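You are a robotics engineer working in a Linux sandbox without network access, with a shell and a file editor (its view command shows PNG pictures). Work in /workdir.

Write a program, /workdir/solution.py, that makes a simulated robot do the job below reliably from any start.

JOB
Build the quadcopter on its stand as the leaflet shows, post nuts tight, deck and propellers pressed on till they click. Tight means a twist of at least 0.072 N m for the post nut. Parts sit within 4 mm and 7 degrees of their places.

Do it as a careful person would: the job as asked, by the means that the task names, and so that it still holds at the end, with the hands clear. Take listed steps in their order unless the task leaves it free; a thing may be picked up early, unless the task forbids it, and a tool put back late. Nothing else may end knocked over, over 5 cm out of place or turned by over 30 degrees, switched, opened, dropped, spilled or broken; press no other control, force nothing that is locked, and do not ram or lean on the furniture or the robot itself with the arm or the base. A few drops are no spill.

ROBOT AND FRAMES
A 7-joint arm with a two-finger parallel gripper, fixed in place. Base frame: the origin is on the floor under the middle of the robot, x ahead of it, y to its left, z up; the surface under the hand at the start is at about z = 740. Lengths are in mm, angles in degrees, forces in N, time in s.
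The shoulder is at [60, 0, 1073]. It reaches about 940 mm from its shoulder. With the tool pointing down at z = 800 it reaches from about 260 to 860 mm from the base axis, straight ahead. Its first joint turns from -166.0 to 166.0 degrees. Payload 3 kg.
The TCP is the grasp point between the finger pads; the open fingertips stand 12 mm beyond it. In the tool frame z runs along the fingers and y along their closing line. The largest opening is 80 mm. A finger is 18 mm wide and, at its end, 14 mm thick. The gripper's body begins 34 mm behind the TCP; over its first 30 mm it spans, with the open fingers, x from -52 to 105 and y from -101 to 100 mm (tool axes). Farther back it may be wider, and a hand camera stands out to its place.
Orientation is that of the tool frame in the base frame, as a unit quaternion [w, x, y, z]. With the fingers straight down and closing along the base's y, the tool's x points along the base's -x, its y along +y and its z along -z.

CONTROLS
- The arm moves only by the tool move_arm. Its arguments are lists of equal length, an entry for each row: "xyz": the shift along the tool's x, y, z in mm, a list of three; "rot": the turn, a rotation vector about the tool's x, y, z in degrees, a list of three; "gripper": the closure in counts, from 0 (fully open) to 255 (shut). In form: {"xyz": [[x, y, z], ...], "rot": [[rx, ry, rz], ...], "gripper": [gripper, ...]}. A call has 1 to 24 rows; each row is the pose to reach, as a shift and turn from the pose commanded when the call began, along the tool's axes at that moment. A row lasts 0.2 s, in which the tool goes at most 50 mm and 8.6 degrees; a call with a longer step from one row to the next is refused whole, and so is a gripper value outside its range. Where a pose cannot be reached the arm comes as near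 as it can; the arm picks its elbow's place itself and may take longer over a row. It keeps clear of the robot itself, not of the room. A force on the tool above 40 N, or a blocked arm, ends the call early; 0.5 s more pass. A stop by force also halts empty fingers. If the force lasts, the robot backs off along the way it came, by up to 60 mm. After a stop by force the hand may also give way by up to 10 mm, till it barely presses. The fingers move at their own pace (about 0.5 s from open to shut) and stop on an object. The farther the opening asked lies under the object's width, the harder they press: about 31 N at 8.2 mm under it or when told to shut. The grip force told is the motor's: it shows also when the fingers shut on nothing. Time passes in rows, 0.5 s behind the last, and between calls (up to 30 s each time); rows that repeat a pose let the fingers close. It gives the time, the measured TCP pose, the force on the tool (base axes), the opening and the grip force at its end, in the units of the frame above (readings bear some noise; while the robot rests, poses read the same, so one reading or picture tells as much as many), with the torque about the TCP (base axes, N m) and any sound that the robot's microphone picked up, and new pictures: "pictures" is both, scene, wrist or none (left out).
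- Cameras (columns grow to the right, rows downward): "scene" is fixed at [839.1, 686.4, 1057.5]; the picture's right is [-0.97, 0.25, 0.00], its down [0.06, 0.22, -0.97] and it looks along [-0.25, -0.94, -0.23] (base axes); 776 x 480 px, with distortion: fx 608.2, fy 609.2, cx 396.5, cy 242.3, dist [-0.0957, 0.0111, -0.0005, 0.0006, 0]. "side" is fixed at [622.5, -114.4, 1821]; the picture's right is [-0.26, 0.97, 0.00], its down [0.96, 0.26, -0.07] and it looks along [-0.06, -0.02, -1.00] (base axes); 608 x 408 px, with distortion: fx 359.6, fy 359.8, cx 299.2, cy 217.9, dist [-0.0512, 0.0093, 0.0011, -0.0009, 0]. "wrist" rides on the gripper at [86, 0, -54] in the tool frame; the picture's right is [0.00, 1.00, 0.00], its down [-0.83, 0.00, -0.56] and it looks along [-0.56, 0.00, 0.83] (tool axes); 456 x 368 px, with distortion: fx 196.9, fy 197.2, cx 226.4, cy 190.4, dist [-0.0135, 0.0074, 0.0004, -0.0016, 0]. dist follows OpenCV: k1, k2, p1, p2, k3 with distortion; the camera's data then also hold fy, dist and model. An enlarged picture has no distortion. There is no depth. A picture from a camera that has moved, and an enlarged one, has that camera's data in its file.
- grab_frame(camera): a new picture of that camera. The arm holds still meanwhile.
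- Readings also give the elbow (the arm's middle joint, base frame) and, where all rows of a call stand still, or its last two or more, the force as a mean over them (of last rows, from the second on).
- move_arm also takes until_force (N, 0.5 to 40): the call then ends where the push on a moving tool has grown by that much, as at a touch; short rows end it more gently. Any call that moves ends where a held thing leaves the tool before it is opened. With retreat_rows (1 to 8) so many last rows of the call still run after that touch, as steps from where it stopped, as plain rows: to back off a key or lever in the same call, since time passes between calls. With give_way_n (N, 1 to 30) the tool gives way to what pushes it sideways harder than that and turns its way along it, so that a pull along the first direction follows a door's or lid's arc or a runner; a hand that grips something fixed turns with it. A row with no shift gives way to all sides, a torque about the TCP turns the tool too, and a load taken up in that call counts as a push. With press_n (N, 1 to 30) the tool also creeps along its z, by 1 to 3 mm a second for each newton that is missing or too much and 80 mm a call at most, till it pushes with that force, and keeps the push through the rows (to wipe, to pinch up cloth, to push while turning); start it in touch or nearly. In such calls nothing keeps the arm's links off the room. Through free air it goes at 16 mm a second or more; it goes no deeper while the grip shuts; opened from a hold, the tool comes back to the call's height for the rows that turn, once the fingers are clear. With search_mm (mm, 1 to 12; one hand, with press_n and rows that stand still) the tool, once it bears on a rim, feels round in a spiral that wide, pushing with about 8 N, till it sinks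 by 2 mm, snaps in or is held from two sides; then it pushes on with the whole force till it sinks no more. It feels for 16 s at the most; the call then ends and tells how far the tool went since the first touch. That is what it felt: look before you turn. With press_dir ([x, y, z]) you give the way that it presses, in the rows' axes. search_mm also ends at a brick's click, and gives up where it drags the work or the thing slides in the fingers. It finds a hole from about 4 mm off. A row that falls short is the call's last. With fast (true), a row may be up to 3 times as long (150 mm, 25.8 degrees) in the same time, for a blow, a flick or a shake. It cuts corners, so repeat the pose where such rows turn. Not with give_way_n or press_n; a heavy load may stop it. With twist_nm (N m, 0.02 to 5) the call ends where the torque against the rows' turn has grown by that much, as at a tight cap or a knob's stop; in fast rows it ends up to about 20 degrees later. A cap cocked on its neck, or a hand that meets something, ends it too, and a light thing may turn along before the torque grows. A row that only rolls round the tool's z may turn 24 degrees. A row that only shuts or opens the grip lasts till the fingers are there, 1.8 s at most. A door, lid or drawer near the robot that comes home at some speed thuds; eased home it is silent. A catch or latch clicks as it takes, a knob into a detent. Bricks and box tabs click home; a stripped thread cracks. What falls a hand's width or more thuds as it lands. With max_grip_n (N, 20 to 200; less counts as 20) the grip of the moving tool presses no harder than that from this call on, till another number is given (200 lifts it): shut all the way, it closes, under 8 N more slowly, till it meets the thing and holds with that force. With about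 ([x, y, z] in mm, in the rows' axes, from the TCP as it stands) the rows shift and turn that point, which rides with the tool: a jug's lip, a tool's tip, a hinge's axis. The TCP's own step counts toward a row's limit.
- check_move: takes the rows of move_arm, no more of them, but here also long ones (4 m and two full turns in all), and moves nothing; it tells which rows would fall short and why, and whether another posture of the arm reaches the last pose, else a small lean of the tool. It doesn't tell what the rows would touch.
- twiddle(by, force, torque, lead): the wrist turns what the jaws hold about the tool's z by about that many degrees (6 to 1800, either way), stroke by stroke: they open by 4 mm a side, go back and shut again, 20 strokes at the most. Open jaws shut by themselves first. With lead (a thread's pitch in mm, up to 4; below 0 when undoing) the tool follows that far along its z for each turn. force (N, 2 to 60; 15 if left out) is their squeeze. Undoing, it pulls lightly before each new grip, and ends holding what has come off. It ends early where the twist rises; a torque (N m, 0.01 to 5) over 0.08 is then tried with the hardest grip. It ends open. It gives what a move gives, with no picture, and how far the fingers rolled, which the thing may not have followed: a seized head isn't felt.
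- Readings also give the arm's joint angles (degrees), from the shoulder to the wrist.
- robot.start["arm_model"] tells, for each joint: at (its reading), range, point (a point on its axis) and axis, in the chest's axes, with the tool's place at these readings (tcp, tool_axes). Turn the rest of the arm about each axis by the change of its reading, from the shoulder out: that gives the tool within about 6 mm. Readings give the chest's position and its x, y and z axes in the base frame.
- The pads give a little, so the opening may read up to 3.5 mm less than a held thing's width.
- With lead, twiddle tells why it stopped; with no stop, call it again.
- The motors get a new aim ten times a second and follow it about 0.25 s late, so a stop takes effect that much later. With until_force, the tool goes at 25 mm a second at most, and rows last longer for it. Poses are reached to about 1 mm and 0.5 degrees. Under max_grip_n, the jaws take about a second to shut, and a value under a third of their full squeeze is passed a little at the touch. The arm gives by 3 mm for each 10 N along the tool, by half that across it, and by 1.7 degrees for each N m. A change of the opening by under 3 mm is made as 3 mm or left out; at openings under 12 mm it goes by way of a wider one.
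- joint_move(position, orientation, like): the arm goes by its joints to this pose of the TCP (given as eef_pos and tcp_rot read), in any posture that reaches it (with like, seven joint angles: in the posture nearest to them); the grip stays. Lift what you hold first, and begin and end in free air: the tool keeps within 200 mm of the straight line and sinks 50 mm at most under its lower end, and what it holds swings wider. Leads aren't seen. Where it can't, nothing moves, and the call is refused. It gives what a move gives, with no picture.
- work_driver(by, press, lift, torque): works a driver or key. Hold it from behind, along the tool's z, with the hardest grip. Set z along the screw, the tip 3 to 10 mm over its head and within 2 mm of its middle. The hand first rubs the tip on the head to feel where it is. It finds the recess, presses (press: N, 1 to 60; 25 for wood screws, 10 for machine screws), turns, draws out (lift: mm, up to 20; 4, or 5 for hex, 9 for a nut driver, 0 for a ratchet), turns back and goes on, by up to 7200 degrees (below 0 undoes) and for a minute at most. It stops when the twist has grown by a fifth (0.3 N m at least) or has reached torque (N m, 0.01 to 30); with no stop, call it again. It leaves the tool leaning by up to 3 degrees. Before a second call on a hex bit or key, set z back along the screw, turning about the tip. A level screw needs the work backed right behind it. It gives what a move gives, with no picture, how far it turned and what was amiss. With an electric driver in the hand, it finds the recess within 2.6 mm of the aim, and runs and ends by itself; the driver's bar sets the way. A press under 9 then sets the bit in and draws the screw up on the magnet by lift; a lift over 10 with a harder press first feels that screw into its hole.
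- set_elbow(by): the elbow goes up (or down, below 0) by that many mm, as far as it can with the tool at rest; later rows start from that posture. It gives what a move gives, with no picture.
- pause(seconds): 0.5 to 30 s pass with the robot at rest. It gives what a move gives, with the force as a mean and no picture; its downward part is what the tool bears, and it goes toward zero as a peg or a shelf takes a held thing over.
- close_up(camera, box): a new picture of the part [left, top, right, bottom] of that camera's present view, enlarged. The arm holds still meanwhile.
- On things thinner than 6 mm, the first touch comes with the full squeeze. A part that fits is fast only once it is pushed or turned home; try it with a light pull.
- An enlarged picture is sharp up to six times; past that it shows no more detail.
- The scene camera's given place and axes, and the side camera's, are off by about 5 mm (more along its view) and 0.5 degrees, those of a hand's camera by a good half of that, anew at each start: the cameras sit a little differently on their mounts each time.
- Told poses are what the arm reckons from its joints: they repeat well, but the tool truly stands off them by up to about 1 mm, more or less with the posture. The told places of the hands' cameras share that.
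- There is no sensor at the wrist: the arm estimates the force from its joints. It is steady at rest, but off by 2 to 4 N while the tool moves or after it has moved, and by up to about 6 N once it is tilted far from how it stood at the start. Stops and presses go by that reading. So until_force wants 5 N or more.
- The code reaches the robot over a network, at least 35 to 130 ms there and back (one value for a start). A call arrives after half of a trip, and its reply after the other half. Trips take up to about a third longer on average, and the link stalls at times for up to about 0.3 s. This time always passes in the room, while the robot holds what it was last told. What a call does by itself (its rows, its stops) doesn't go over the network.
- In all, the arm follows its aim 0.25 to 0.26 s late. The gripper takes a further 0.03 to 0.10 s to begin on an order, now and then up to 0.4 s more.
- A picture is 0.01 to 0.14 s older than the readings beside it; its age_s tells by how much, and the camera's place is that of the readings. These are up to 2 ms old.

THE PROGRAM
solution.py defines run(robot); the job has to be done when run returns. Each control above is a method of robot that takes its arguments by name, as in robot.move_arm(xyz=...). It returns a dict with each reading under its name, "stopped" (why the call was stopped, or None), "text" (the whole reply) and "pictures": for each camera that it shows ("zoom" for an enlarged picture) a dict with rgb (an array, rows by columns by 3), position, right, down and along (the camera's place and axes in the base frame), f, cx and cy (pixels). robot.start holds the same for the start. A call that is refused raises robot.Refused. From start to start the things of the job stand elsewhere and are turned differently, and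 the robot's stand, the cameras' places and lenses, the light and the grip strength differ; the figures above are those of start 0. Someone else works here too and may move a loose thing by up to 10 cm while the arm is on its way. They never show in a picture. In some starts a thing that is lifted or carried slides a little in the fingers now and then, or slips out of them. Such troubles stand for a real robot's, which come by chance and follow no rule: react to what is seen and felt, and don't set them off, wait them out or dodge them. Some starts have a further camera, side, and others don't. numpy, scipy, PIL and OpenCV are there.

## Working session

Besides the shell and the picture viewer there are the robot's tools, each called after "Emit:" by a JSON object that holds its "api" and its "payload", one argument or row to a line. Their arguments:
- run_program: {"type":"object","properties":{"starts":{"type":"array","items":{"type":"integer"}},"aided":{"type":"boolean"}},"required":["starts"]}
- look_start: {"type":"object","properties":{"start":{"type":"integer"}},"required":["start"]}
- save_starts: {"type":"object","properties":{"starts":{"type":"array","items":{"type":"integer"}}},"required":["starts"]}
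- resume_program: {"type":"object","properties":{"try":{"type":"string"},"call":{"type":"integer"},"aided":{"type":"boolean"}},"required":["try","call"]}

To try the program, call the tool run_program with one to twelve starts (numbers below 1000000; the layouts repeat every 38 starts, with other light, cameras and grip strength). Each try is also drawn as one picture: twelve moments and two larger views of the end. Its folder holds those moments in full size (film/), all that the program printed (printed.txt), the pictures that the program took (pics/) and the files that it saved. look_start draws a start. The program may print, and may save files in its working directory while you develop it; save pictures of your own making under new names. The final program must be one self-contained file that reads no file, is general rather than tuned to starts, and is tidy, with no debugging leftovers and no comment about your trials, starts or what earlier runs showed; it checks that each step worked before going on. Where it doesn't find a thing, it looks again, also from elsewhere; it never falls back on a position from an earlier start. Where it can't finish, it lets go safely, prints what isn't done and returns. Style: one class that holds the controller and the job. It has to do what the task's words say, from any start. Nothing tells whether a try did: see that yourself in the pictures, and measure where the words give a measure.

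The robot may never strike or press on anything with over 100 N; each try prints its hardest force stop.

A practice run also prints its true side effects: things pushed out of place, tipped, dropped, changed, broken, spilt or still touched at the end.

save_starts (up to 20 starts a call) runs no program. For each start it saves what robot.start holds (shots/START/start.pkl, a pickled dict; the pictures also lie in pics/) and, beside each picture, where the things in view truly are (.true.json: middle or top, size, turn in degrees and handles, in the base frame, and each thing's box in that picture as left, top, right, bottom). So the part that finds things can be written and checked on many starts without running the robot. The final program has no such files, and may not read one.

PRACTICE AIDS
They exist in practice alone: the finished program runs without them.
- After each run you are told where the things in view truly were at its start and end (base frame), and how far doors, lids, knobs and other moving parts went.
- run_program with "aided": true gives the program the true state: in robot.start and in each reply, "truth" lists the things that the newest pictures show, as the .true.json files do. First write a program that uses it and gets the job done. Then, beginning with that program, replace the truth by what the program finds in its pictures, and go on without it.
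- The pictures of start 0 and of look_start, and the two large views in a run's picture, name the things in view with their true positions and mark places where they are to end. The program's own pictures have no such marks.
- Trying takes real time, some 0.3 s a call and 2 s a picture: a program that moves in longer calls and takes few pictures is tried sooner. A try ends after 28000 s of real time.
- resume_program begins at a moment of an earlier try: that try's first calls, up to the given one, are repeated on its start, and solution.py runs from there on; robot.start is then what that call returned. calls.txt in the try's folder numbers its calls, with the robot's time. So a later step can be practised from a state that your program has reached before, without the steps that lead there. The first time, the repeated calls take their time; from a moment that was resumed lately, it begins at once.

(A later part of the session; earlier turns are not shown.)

```bash
cd /workdir; ls; wc -l dev/p*.py dev/quad.py
```

```text
dev
dev_ctx4
dev_ctx5
dev_ctx6
dev_ctx7
pics
runs
shots
solution.py
solution_021.py.bak
start0
   335 dev/p1.py
   610 dev/p2.py
   114 dev/p3.py
   511 dev/p4.py
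   159 dev/p5.py
    43 dev/plan.py
  1729 dev/quad.py
  3501 total
```

```bash
cd /workdir; cat dev/p1.py dev/p2.py
```

```text
"""Builds the quadcopter on its stand, step by step as the leaflet shows.

The hand camera finds the parts by colour and measures them by fitting the edges of
simple solid models to enlarged pictures. Lengths are in mm, angles in degrees.
"""
import contextlib
import itertools

import cv2
import numpy as np
from scipy.ndimage import binary_opening
from scipy.spatial import ConvexHull, cKDTree
from scipy.spatial.transform import Rotation


# ---------------------------------------------------------------- poses

def pose(x=0.0, y=0.0, z=0.0, yaw=0.0, pitch=0.0, roll=0.0):
    """A 4 x 4 pose from a place and three turns."""
    T = np.eye(4)
    T[:3, :3] = Rotation.from_euler("ZYX", [yaw, pitch, roll], degrees=True).as_matrix()
    T[:3, 3] = x, y, z
    return T


def nudge(step):
    """A pose from a shift and a rotation vector."""
    T = np.eye(4)
    T[:3, :3] = cv2.Rodrigues(np.radians(np.asarray(step[3:6], float)))[0]
    T[:3, 3] = step[:3]
    return T


def step_of(T):
    """The shift and rotation vector of a pose."""
    return np.r_[T[:3, 3], Rotation.from_matrix(T[:3, :3]).as_rotvec(degrees=True)]


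def raised(T, height):
    return pose(z=height) @ T


def apply(T, points):
    return np.asarray(points, float) @ T[:3, :3].T + T[:3, 3]


def yaw_of(T):
    """The heading of a pose, read from its y axis."""
    return np.degrees(np.arctan2(-T[0, 1], T[1, 1]))


def slant_of(direction):
    """The angle between a direction and the vertical."""
    return np.degrees(np.arctan2(np.hypot(direction[0], direction[1]), abs(direction[2])))


def wrap(angle):
    return (angle + 180.0) % 360.0 - 180.0


def project(view, points):
    """Pixels of points that are given in the camera's axes."""
    return points[..., :2] / np.maximum(points[..., 2:], 1.0) * view["f"] + view["centre"]


inv, norm = np.linalg.inv, np.linalg.norm


# ---------------------------------------------------------------- shapes: lists of (corners, colour) of convex solids

def prism(outline, z0, z1, colour):
    return [(np.array([(x, y, z) for x, y in outline for z in (z0, z1)], float), colour)]


def box(x0, x1, y0, y1, z0, z1, colour):
    return prism([(x0, y0), (x1, y0), (x1, y1), (x0, y1)], z0, z1, colour)


def slab(half_x, half_y, z0, z1, colour, x=0.0, y=0.0):
    return box(x - half_x, x + half_x, y - half_y, y + half_y, z0, z1, colour)


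def lathe(profile, colour, x=0.0, y=0.0):
    """A round solid from (radius, z) pairs."""
    turn = np.radians(np.arange(0, 360, 18))
    return [(np.array([(x + r * np.cos(a), y + r * np.sin(a), z) for r, z in profile for a in turn]), colour)]


def disc(radius, z, colour, x=0.0, y=0.0):
    """A flat round mark, such as the mouth of a hole."""
    return lathe([(radius, z), (radius, z + 0.04)], colour, x, y)


def bar(section, half_length, colour):
    """A bar along y from its (x, z) section."""
    return [(np.array([(x, y, z) for x, z in section for y in (-half_length, half_length)], float), colour)]


def guide(gap, thickness, half_length, z0, z1, colour):
    """An upright wall at x = gap whose top flares outward."""
    far, knee = gap + thickness, z1 - 3.2
    return (bar([(gap, z0), (far, z0), (far, knee), (gap, knee)], half_length, colour)
            + bar([(gap, knee), (far, knee), (gap + 1.9 + min(thickness, 3), z1), (gap + 1.9, z1)],
                  half_length, colour))


def rounded(half_x, half_y, z0, z1, radius, colour, all_round=True):
    """A box with round upright edges, or with all edges round."""
    turn = np.radians(np.arange(0, 91, 22.5))
    points = []
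    for lean in turn if all_round else [0.0]:
        r, drop = radius * np.cos(lean), radius * (1 - np.sin(lean)) * all_round
        points += [(sx * (half_x - radius + r * np.cos(a)), sy * (half_y - radius + r * np.sin(a)), z)
                   for a in turn for sx in (-1, 1) for sy in (-1, 1) for z in (z0 + drop, z1 - drop)]
    return [(np.unique(np.round(points, 6), axis=0), colour)]


def moved(T, solids):
    return [(apply(T, points), colour) for points, colour in solids]


def around(yaws, solids):
    return [solid for yaw in yaws for solid in moved(pose(yaw=yaw), solids)]


ENDS, SIDES, QUARTERS = (0, 180), (90, 270), (0, 90, 180, 270)


def stand_shape():
    shape = slab(101.7, 101.7, 0, 7, "wood") + slab(57.8, 16.8, 7, 19, "wood")
    cradle = {colour: slab(11.7, 11.7, 7, 22, colour, x=113.2)
              + moved(pose(x=84), around(SIDES, guide(7.8, 3, 4.9, 7, 28.5, colour))) for colour in ("red", "grey")}
    shape += around((45, 315), cradle["red"]) + around((135, 225), cradle["grey"])
    shape += around(ENDS, guide(62.4, 3, 7.9, 7, 26, "wood"))
    return shape + around(ENDS, moved(pose(x=52), around(SIDES, guide(28.6, 3, 4.9, 7, 26, "wood"))))


def plate_shape():
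    pocket = around(ENDS, guide(9.9, 1.9, 13.5, 3, 9, "teal")) + around(SIDES, guide(9.9, 1.9, 9.9, 3, 11.2, "teal"))
    return (rounded(61.85, 27.9, 0, 3, 5, "black", False) + moved(pose(x=48), pocket)
            + slab(8, 9.95, 3, 4.5, "green", x=-48.1) + slab(4, 4, 4.5, 5.1, "black", x=-48.1)
            + around(QUARTERS, lathe([(2.05, 3), (2.05, 18), (1.1, 19.2)], None, 20, 20)
                     + lathe([(1.45, 3), (1.45, 6.8), (0.85, 7.8)], None, 10, 10)))


def arm_shape(colour):
    return (box(-49.3, 54.8, -6.95, 6.95, 0, 4.1, "black") + disc(1.95, 4.1, None, -44.1) + disc(2.35, 4.1, None, -29.9)
            + slab(7, 7.1, 0, 6.1, colour) + lathe([(14, 0), (14, 4.1)], "black", 54.9)
            + lathe([(13.6, 6), (13.6, 20.3), (12.35, 21.8)], colour, 54.9)
            + lathe([(1.95, 21.8), (1.95, 29.3), (1, 30.8)], None, 54.9))


def power_shape():
    return (slab(26.95, 26.95, 0, 2.9, "blue") + slab(9, 9, 2.9, 4.7, None)
            + around(QUARTERS, disc(4.3, 2.9, None, 20, 20) + disc(2.4, 2.9, None, 20, 20)))


def autopilot_shape():
    return (slab(26.9, 26.9, 0, 3, "green") + slab(7, 7, 3, 4, "black", x=-6) + box(-26, -19, -12, 12, 3, 6.1, "white")
            + prism([(25.2, 0), (12.8, 11.4), (12.8, -11.4)], 3, 3.04, "white")
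            + box(3.8, 12.8, -4.2, 4.2, 3, 3.04, "white")
            + around(QUARTERS, lathe([(4.55, 3), (4.55, 6.75)], "black", 20, 20) + disc(2.4, 6.75, None, 20, 20)))


def deck_shape():
    end, side = (bar([(gap, 3.5), (gap + 3.15, 3.5), (gap + 3.15, top), (gap + 1.85, top), (gap, top - 3.5)],
                     half_length, "teal")
                 for gap, half_length, top in ((30.3, 16.9, 11.7), (13.5, 30.8, 15.9)))
    return (slab(33.8, 25.95, 0, 3.5, "teal") + around(QUARTERS, disc(2.6, 3.5, None, 20, 20))
            + around(ENDS, end) + around(SIDES, side))


def nut_shape():
    return (lathe([(6.5, 0), (7, 0.5), (7, 15.4), (6.5, 15.9)], "brass") + moved(pose(roll=180), disc(2, 0, None))
            + lathe([(1.8, 15.9), (1.8, 26.8), (0.8, 28.1)], "steel"))


def camera_shape():
    return (rounded(9.55, 9.55, 0, 21.9, 1.5, "white")
            + moved(pose(z=14.4, pitch=90), lathe([(6.4, 9.5), (6.4, 17.5), (5.4, 18.5)], "black")))


def battery_shape():
    return rounded(29.7, 13.1, 0, 25.9, 2.5, "brass") + slab(25.9, 9.9, 25.9, 25.94, "label")


def propeller_shape(colour, hand):
    sections = [[(r, side * half, 6.1 + hand * side * half * twist + face) for side in (-1, 1) for face in (-0.4, 0.4)]
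                for r, half, twist in [(6.5, 3.3, 0.45), (20, 6.1, 0.55), (35, 7.7, 0.42), (48, 6.9, 0.3),
                                       (57, 5.2, 0.22), (63.3, 1.8, 0.16)]]
    blade = [(np.array(a + b), colour) for a, b in zip(sections, sections[1:])]
    return lathe([(7, 0), (7, 11.4), (5.7, 13.6)], colour) + around(ENDS, blade)


def finger_shape(opening):
    """Both fingers and the body behind them, in the tool's axes."""
    finger = (bar([(0, -6), (14, -6), (14, 12), (0, 12)], 9, None)
              + bar([(7, -6), (14, -6), (26, -24), (26, -34), (15, -34), (15, -20)], 10.5, None))
    return around(SIDES, moved(pose(x=opening / 2), finger)) + slab(23, 102, -60, -33, None)


def pads_model():
    """The crisp edges of the black pads on the wide open fingers, in the tool's axes."""
    edges = edges_of(around(ENDS, box(-8.74, 8.74, 40, 49.39, -4.63, 10.6, None)), 0.5)
    x, y = edges["points"][:, 0], np.abs(edges["points"][:, 1])
    crisp = (y > 42) & ((x > 8.7) | (y < 46.5))
    return {**{key: values[crisp] for key, values in edges.items()}, "hulls": []}


def crossing(planes, points, rays, margin=0.0):
    """Where rays from points enter and leave a convex solid that is grown by a margin."""
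    rate = rays @ planes[:, :3].T
    t = (margin - points @ planes[:, :3].T - planes[:, 3]) / np.where(np.abs(rate) < 1e-9, 1e-9, rate)
    return np.where(rate <= -1e-9, t, -1e9).max(1), np.where(rate > -1e-9, t, 1e9).min(1)


def planes_of(solids):
    return [np.unique(np.round(ConvexHull(points).equations, 5), axis=0) for points, _ in solids]


def hidden(hulls, points, eye, margin):
    """Which points an eye cannot see behind some solids."""
    covered = np.zeros(len(points), bool)
    for planes in hulls:
        enter, leave = crossing(planes, points, eye - points, margin)
        covered |= np.maximum(enter, 0) < np.minimum(leave, 1)
    return covered


def edges_of(solids, spacing):
    """Points along the edges of a shape, with the edges' directions and their two faces. Flush seams are left out."""
    hulls, kept = planes_of(solids), []
    for points, colour in solids:
        hull, rows = ConvexHull(points), []
        mark = np.ptp(points, axis=0).min() < 0.1
        for i, (corners, neighbours) in enumerate(zip(hull.simplices, hull.neighbors)):
            for k, j in enumerate(neighbours):
                n1, n2 = hull.equations[i, :3], hull.equations[j, :3]
                a, b = points[np.delete(corners, k)]
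                length = norm(b - a)
                if j < i or n1 @ n2 > 0.9999 or length < 0.2:
                    continue
                count = max(1, round(length / spacing))
                rows += [[*(a + t * (b - a)), *((b - a) / length), *n1, *n2, length / count / spacing / (1 + mark)]
                         for t in (np.arange(count) + 0.5) / count]
        rows = np.array(rows)
        for planes, (other, shade) in zip(hulls, solids):
            for a, b in ((6, 9), (9, 6)) if other is not points and shade == colour else ():
                beyond = rows[:, :3] + 0.25 * rows[:, a:a + 3]
                under, over = ((beyond + lift * rows[:, b:b + 3]) @ planes[:, :3].T + planes[:, 3]
                               for lift in (-0.2, 0.3))
                rows = rows[(under.max(1) > 0) | (over.max(1) < 0)]
        kept.append(rows)
    rows = np.vstack(kept)
    return {"points": rows[:, :3], "along": rows[:, 3:6], "n1": rows[:, 6:9], "n2": rows[:, 9:12],
            "weight": rows[:, 12]}


def skin_of(solids, cell):
    """A shape from above, on a grid: its top points, their colours, and a ring of points just outside it."""
    corners = np.vstack([points for points, _ in solids])
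    xs, ys = (np.arange(corners[:, k].min() - 4.5 * cell, corners[:, k].max() + 5 * cell, cell) for k in (0, 1))
    grid = np.array([(x, y, 0.0) for x in xs for y in ys])
    top, colours = np.full(len(grid), -1e9), np.full(len(grid), None)
    for planes, (_, colour) in zip(planes_of(solids), solids):
        enter, leave = crossing(planes, grid, np.array([[0.0, 0.0, 1.0]]))
        over = (enter < leave) & (leave > top - 0.01)
        top[over], colours[over] = leave[over], colour
    inside = top > -1e9
    away = cv2.distanceTransform((~inside).reshape(len(xs), -1).astype(np.uint8), cv2.DIST_L2, 3).ravel()
    grid[:, 2] = np.where(inside, top, np.median(top[inside]))
    return grid[inside], colours[inside], grid[(away > 1.8) & (away < 3.2)]


def model_of(solids, spacing=1.5):
    """All that the vision and the tests for room need to know of a shape."""
    model = edges_of(solids, spacing)
    thick = [solid for solid in solids if np.ptp(solid[0], axis=0).min() > 0.1]
    cloud = np.vstack([skin_of(thick, 2 * spacing)[0], edges_of(thick, 1.5)["points"]])
    cloud = cloud[np.unique(np.floor(cloud / 2.25), axis=0, return_index=True)[1]]
    corners = np.vstack([points for points, _ in solids])
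    return {**model, "solids": solids, "hulls": planes_of(thick), "cloud": cloud,
            "corners": corners, "middle": (corners.min(0) + corners.max(0)) / 2}


def pattern_of(solids, cell):
    """Points at which a shape shows its colours from above, and points beside it that should not show them."""
    points, colours, ring = skin_of(solids, cell)
    names = sorted({c for c in colours if c}, key=lambda name: -np.sum(colours == name))
    groups = {name: points[colours == name] for name in names}
    weights = np.array([len(group) for group in groups.values()]) ** 0.5
    others = np.vstack([ring, points[colours != names[0]]])
    depth = norm(groups[names[0]][:, None, :2] - others[None, :, :2], axis=2).min(1)
    mixed = np.random.default_rng(0).permutation
    return {"groups": {name: mixed(group)[:70] for name, group in groups.items()}, "weights": weights / weights.sum(),
            "ring": mixed(ring)[:70], "anchor": groups[names[0]][depth.argmax()], "cell": cell,
            "middle": (points.min(0) + points.max(0)) / 2}


def span_of(image, least=300):
    """The convex outline of the large patches of a map, filled."""
    _, labels, stats, _ = cv2.connectedComponentsWithStats(image.astype(np.uint8))
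    cells = np.argwhere(image & (stats[labels, cv2.CC_STAT_AREA] > least))[:, ::-1]
    span = np.zeros(image.shape, np.uint8)
    if len(cells):
        cv2.fillConvexPoly(span, cv2.convexHull(cells.astype(np.int32)), 1)
    return span > 0


def rectangle_of(image):
    """The rectangle from the first to the last well filled row and column of a map."""
    lines = [counts > 0.45 * counts.max() for counts in (image.sum(1), image.sum(0))]
    return np.outer(*[np.maximum.accumulate(line) & np.maximum.accumulate(line[::-1])[::-1] for line in lines])


def grown(image, cells):
    """A map grown, or shrunk, by some cells."""
    change = cv2.dilate if cells > 0 else cv2.erode
    return change(image.astype(np.uint8), np.ones((2 * abs(cells) + 1,) * 2, np.uint8)) > 0


def grips(width, tips, xs=(0,), yaws=ENDS, leans=(0,)):
    """Ways to hold a part, as (tool pose in its axes, width). tips are heights of the fingers' lowest corner."""
    ways = []
    for lean, tip, x, yaw in itertools.product(leans, tips, xs, yaws):
        T = pose(yaw=yaw, pitch=lean) @ pose(pitch=180)
        T[:2, 3] = (x, 0) - apply(T, (np.clip(-0.3 * lean, -9, 9), 0, 12))[:2]
        T[2, 3] = tip - apply(T, (-9 * np.sign(lean), 0, 12))[2]
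        ways.append((T, width))
    return ways


def crosswise(ways):
    """Grips on a square, and the same ones on its other two sides."""
    return [(pose(yaw=turn) @ grip, width) for grip, width in ways for turn in (0, 90)]


# ---------------------------------------------------------------- the robot and the kit

TABLE = 740.0
< truncated lines 341-706 >
...[::3, ::3].reshape(-1, 3)
        pixels = pixels[pixels.min(1) > 60]
        if len(pixels) > 500:
            order = np.argsort(pixels[:, 2] / pixels[:, 0])
            self.gains = MAT_COLOUR / np.median(pixels[order[int(0.75 * len(order)):int(0.95 * len(order))]], axis=0)
            view["masks"] = {}

    def mask(self, view, colour):
        """Where a picture shows a colour; never on the fingers."""
        masks = view["masks"]
        if not masks:
            masks["hsv"] = cv2.cvtColor((view["smooth"] * self.gains).astype(np.float32), cv2.COLOR_RGB2HSV)
            masks["fingers"] = np.zeros(view["smooth"].shape[:2], np.uint8)
            for points, _ in finger_shape(view["width"]):
                outline = project(view, apply(inv(view["told"] @ self.mount) @ view["tool"], points))
                cv2.fillConvexPoly(masks["fingers"], cv2.convexHull(outline.astype(np.int32)), 1)
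        if colour not in masks:
            hue, saturation, value = cv2.split(masks["hsv"])
            found = np.zeros(hue.shape, bool)
            for (h0, h1), (s0, s1), (v0, v1) in COLOURS[colour]:
                found |= (((hue - h0) % 360 <= h1 - h0) & (saturation >= s0) & (saturation <= s1)
                          & (value >= v0) & (value <= v1))
            masks[colour] = cv2.GaussianBlur((found & (masks["fingers"] == 0)).astype(np.float32), (0, 0), 0.8)
        return masks[colour]

    def ground(self, view, pixels, height):
        """Where the rays of some pixels meet a level plane."""
        camera = view["told"] @ self.mount
        rays = np.c_[(pixels - view["centre"]) / view["f"], np.ones(len(pixels))] @ camera[:3, :3].T
        return camera[:3, 3] + rays * ((height - camera[2, 3]) / np.minimum(rays[:, 2], -0.05))[:, None]

    # ------------------------------------------------------------ finding by colour

    def likeness(self, pattern, view, spots, level, count=70):
        """How well a pattern fits a picture at spots (x, y of its anchor, and yaw), from 0 to 1."""
        world = inv(view["told"] @ self.mount).astype(np.float32)
        spots = np.asarray(spots, np.float32)
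        cos, sin = np.cos(np.radians(spots[:, 2:])), np.sin(np.radians(spots[:, 2:]))

        def share(points, image):
            x, y, z = (points[:count] - (*pattern["anchor"][:2], -level)).astype(np.float32).T
            X, Y = spots[:, :1] + cos * x - sin * y, spots[:, 1:2] + sin * x + cos * y
            u, v, w = (row[0] * X + row[1] * Y + (row[2] * z + row[3]) for row in world[:3])
            scale = np.float32(view["f"]) / np.maximum(w, 1)
            u, v = u * scale + np.float32(view["centre"][0]), v * scale + np.float32(view["centre"][1])
            return np.concatenate([cv2.remap(image, u[k:k + 30000], v[k:k + 30000], cv2.INTER_LINEAR).mean(1)
                                   for k in range(0, len(u), 30000)])

        inside = np.prod([(0.08 + 0.92 * share(points, self.mask(view, colour))) ** weight
                          for weight, (colour, points) in zip(pattern["weights"], pattern["groups"].items())], axis=0)
        return inside * (1 - share(pattern["ring"], self.mask(view, next(iter(pattern["groups"])))))

    def spot(self, name, view, allowed=None, most=4, known=()):
        """The best places of a pattern in a picture, apart from known things, as (likeness, pose on the table)."""
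        pattern, level = self.patterns[name], self.table
        cell, anchor = pattern["cell"], pattern["anchor"]
        main_colour = self.mask(view, next(iter(pattern["groups"]))) > 0.6
        rows, columns = np.nonzero(main_colour & ~grown(self.outline(view, known), 2))
        places = self.ground(view, np.c_[columns, rows], level + anchor[2])
        if allowed is not None:
            places = places[allowed(places)]
        places = np.unique(np.round(places[:, :2] / (1.7 * cell)), axis=0) * 1.7 * cell
        if not len(places):
            return []
        spots = np.c_[np.repeat(places, 45, axis=0), np.tile(np.arange(0, 360, 8), len(places))]
        spots = spots[np.argsort(-self.likeness(pattern, view, spots, level, 12))[:4000]]
        spots = spots[np.argsort(-self.likeness(pattern, view, spots, level))]
        middle = complex(*(pattern["middle"] - anchor)[:2])
        found = []
        while len(spots) and len(found) < most:
            middles = spots[:, 0] + 1j * spots[:, 1] + middle * np.exp(1j * np.radians(spots[:, 2]))
            found.append(max((self.polish(pattern, view, middles[0], spots[0, 2] + turn, level) for turn in QUARTERS),
                             key=lambda item: item[0]))
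            spots = spots[np.abs(middles - middles[0]) > 8 * cell]
        return sorted(found, key=lambda item: -item[0])

    def polish(self, pattern, view, middle, yaw, level):
        """The best place of a pattern near a guess of its middle (as x + iy) and yaw."""
        moves = np.array(list(itertools.product((0, -1, 1), repeat=3))) * (pattern["cell"], pattern["cell"], 4)
        best, lever = np.array([middle.real, middle.imag, yaw]), complex(*(pattern["anchor"] - pattern["middle"])[:2])
        for size in (1, 1, 1, 0.5, 0.5, 0.25):
            tries = best + size * moves
            anchors = tries[:, 0] + 1j * tries[:, 1] + lever * np.exp(1j * np.radians(tries[:, 2]))
            scores = self.likeness(pattern, view, np.c_[anchors.real, anchors.imag, tries[:, 2]], level)
            best = tries[scores.argmax()]
        return float(scores.max()), pose(*best[:2], level, best[2]) @ pose(*-pattern["middle"][:2])

    # ------------------------------------------------------------ measuring by edges

    def visible(self, model, T, view, blockers=()):
        """The edge points of a model that a picture should show. Blockers are things that may hide them."""
        camera = view["told"] @ self.mount
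        local = inv(camera) @ T
        points, eye = model["points"], inv(local)[:3, 3]
        front1, front2 = (np.sum(model[key] * (eye - points), axis=1) > 0 for key in ("n1", "n2"))
        crease = np.sum(model["n1"] * model["n2"], axis=1) < 0.87
        pixels = project(view, apply(local, points))
        framed = ((pixels > 4) & (pixels < np.array(view["tone"].shape[1::-1]) - 5)).all(1)
        index = np.flatnonzero(((front1 != front2) | (front1 & crease)) & framed)
        index = index[~hidden(model["hulls"], points[index], eye, -0.12)]
        screens = [(planes_of(finger_shape(view["width"] + 1.6)), view["tool"], 0.7)]
        screens += [(self.models[other["kind"]]["hulls"], other["pose"], -0.12) for other in blockers]
        screens += [(self.models[other["kind"]]["hulls"], other["pose"], 0.7) for other in view["held"]]
        for hulls, place, margin in screens:
            back = inv(place)
            index = index[~hidden(hulls, apply(back @ T, points[index]), apply(back, camera[:3, 3]), margin)]
        return index

    @staticmethod
    def nearest_edges(view, pixels, across, reach):
        """For each pixel, the offset along a direction to the most likely edge, and that edge's strength."""
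        offsets = np.arange(-np.ceil(reach) - 2, np.ceil(reach) + 2.5)
        line = pixels[:, None] + offsets[None, :, None] * across[:, None]
        along = across[:, None, ::-1] * (1, -1)
        profile = sum(cv2.remap(view["tone"], (line + k * along).astype(np.float32), None, cv2.INTER_LINEAR,
                                borderMode=cv2.BORDER_REPLICATE) for k in (-1.5, 0, 1.5)) / 3
        slope = norm(profile[:, 2:] - profile[:, :-2], axis=2)
        before, here, after = slope[:, :-2], slope[:, 1:-1], slope[:, 2:]
        strength = here * ((here >= before) & (here > after))
        best = np.arange(len(pixels)), (np.sqrt(strength) * np.exp(-(offsets[2:-2] / reach) ** 2)).argmax(1)
        bend = np.minimum(before[best] - 2 * here[best] + after[best], -1e-6)
        return offsets[2:-2][best[1]] + np.clip((before[best] - after[best]) / bend / 2, -0.5, 0.5), strength[best]

    def fit(self, model, T, views, slack, reaches=(2, 1.3, 0.8, 0.5, 0.35), blockers=(), play=()):
        """Fit a model's pose to the edges in pictures, within reaches that shrink from pass to pass.

        slack tells how far the pose may be off along and about its own axes. With such a play of the camera's
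        mount, that is fitted too. Returns the pose and the share of the model's edges that the pictures show there.
        """
        jobs = [(view, self.visible(model, T, view, blockers)) for view in views]
        jobs = [(view, index) for view, index in jobs if len(index) > 8]
        if not jobs:
            return T, 0.0
        prior = 0.5 / np.maximum(np.r_[slack, play], 1e-3) ** 2
        total = np.zeros(len(prior))
        for reach in reaches:
            blocks = []
            for view, index in jobs:
                local = inv(view["told"] @ self.mount) @ T
                points = apply(local, model["points"][index])
                pixels = project(view, points)
                along = project(view, points + 0.1 * model["along"][index] @ local[:3, :3].T) - pixels
                across = along[:, ::-1] * (1, -1) / (norm(along, axis=1)[:, None] + 1e-9)
                scale = view["f"] / np.median(points[:, 2])
                offset, strength = self.nearest_edges(view, pixels, across, max(2.0, reach * scale))
                pull = np.c_[across, -np.sum(across * points[:, :2], axis=1) / points[:, 2]] * view["f"] / points[:, 2:]
                own = pull @ local[:3, :3]
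                rates = [own, np.radians(np.cross(model["points"][index], own))]
                rates += [-pull, -np.radians(np.cross(points, pull))] if play else []
                blocks.append((np.hstack(rates) / scale, offset / scale, model["weight"][index],
                               np.clip((strength - 0.03) / 0.15, 0, 1),
                               np.full(len(index), max(0.5 / scale, reach / 4))))
            J, miss, weight, strength, spread = (np.concatenate(column) for column in zip(*blocks))
            step = np.zeros(len(prior))
            for loose in (2, 2, 1, 1, 1):
                trust = weight * strength / (1 + ((miss - J @ step) / spread / loose) ** 2) ** 2
                step = np.linalg.solve(J.T @ (J * trust[:, None]) + np.diag(prior),
                                       J.T @ (trust * miss) - prior * total)
            total += step
            T = T @ nudge(step)
            if play:
                self.mount = self.mount @ nudge(step[6:])
        shown = (np.abs(miss - J @ step) < 2.5 * spread) * np.minimum(2 * strength, 1)
        return T, float(weight @ shown / weight.sum())

    def best_fit(self, model, guesses, *how):
        """The fit that the pictures show best, out of those from several first guesses."""
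        return max((self.fit(model, guess, *how) for guess in guesses), key=lambda item: item[1])

    # ------------------------------------------------------------ getting to know the bench

    def find_stand(self):
        """Scan the room from above until the stand shows. Returns a picture of it."""
        self.glide(raised(self.tool, max(0, TABLE + 330 - self.tool[2, 3])))
        first = np.clip(self.bearing(self.tool[:3, 3]), -25, 70)
        bearings = sorted((-105, -65, -25, 15, 55, 95, 135), key=lambda bearing: abs(bearing - first))
        in_reach = lambda points: norm(points[:, :2] - self.shoulder[:2], axis=1) < 800
        for radius, bearing in itertools.product((480, 620), bearings):
            point = apply(pose(*self.shoulder[:2], TABLE, bearing), (radius, 0, 0))
            joints = self.posture(self.viewpoint(point, 420, bearing, 10, 18))
            if joints is None:
                continue
            with contextlib.suppress(Refusal):
                self.swing(joints)
            view = self.shoot()
            self.balance(view)
            for score, place in self.spot("stand", view, lambda p: in_reach(p) & (norm(p - point, axis=1) < 420), 1):
                if score < 0.4:
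                    continue
                with contextlib.suppress(Setback):
                    self.look_down(place[:3, 3], 400, [(10, 15), (25, 0)])
                view = self.shoot(place[:3, 3], 200)
                self.balance(view)
                for score, place in self.spot("stand", view, in_reach, 1):
                    place, shown = self.fit(self.models["stand"], place, [view], (5, 5, 0, 0, 0, 3), (6, 4, 3, 2, 1.5))
                    if score > 0.5 and shown > 0.5:
                        self.stand = place
                        return [view]
        raise Setback("the stand is not to be seen")

    def calibrate(self, views):
        """See the stand from several sides, and fit the camera's mount: its aim by that, its place by the fingers."""
        model, centre = self.models["stand"], apply(self.stand, (0, 0, 15))
        corners = apply(self.stand, model["corners"])
        for turn, distance, slant, lean in ((-95, 230, 22, 0), (-30, 300, 38, 0), (30, 210, 15, 10), (100, 240, 22, 0),
                                            (185, 220, 20, 0)):
            tool = self.viewpoint(centre, distance, self.bearing(centre) + turn, slant, lean)
            if self.posture(tool) is not None:
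                self.travel(tool)
                views = views + [self.shoot(corners, 6)]
        misses = [step_of(inv(view["reading"] @ self.eye) @ view["told"]) for view in views]
        self.eye = self.eye @ nudge(np.mean(misses, axis=0))
        view = self.see_pads()
        for _ in range(3):
            self.fit_pads(view, [(0, 0, 0)])
            self.stand, shown = self.fit(model, self.stand, views, (5, 5, 5, 0.2, 0.2, 3), (5, 4, 3, 2, 1.5, 1, 0.7),
                                         play=(0, 0, 0, 1, 1, 1))
        if shown < 0.45:
            raise Setback("the stand does not look as it should")
        self.table = self.stand[2, 3]

    def see_pads(self):
        """A picture in which the open fingers' pads stand out against the bench, and are found."""
        for away in (0, 90, 180):
            self.look_down(self.stand[:3, 3], 170, [(50, 0), (40, 0), (28, 0)], away)
            view = {**self.shoot(apply(self.tool, [(0, -50, 4), (0, 50, 4)]), 14), "width": 200}
            if self.fit_pads(view, itertools.product((-5, -2.5, 0, 2.5, 5), (-5, -2.5, 0, 2.5, 5), (-8, -4, 0, 4, 8))):
                return view
        raise Setback("the fingers do not show well")

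    def fit_pads(self, view, shifts):
        """Shift the camera's mount so that the pads show where they are. Tells whether they were found."""
        camera = view["told"] @ self.mount
        guesses = [camera @ pose(*shift) @ inv(camera) @ view["tool"] for shift in shifts]
        T, shown = self.best_fit(self.models["pads"], guesses, [view], (3, 3, 3, 0.6, 0, 0.6),
                                 (2.5, 1.7, 1, 0.6, 0.4, 0.3))
        if shown > 0.8:
            self.mount = inv(view["told"]) @ view["tool"] @ inv(T) @ camera
        return shown > 0.8
```

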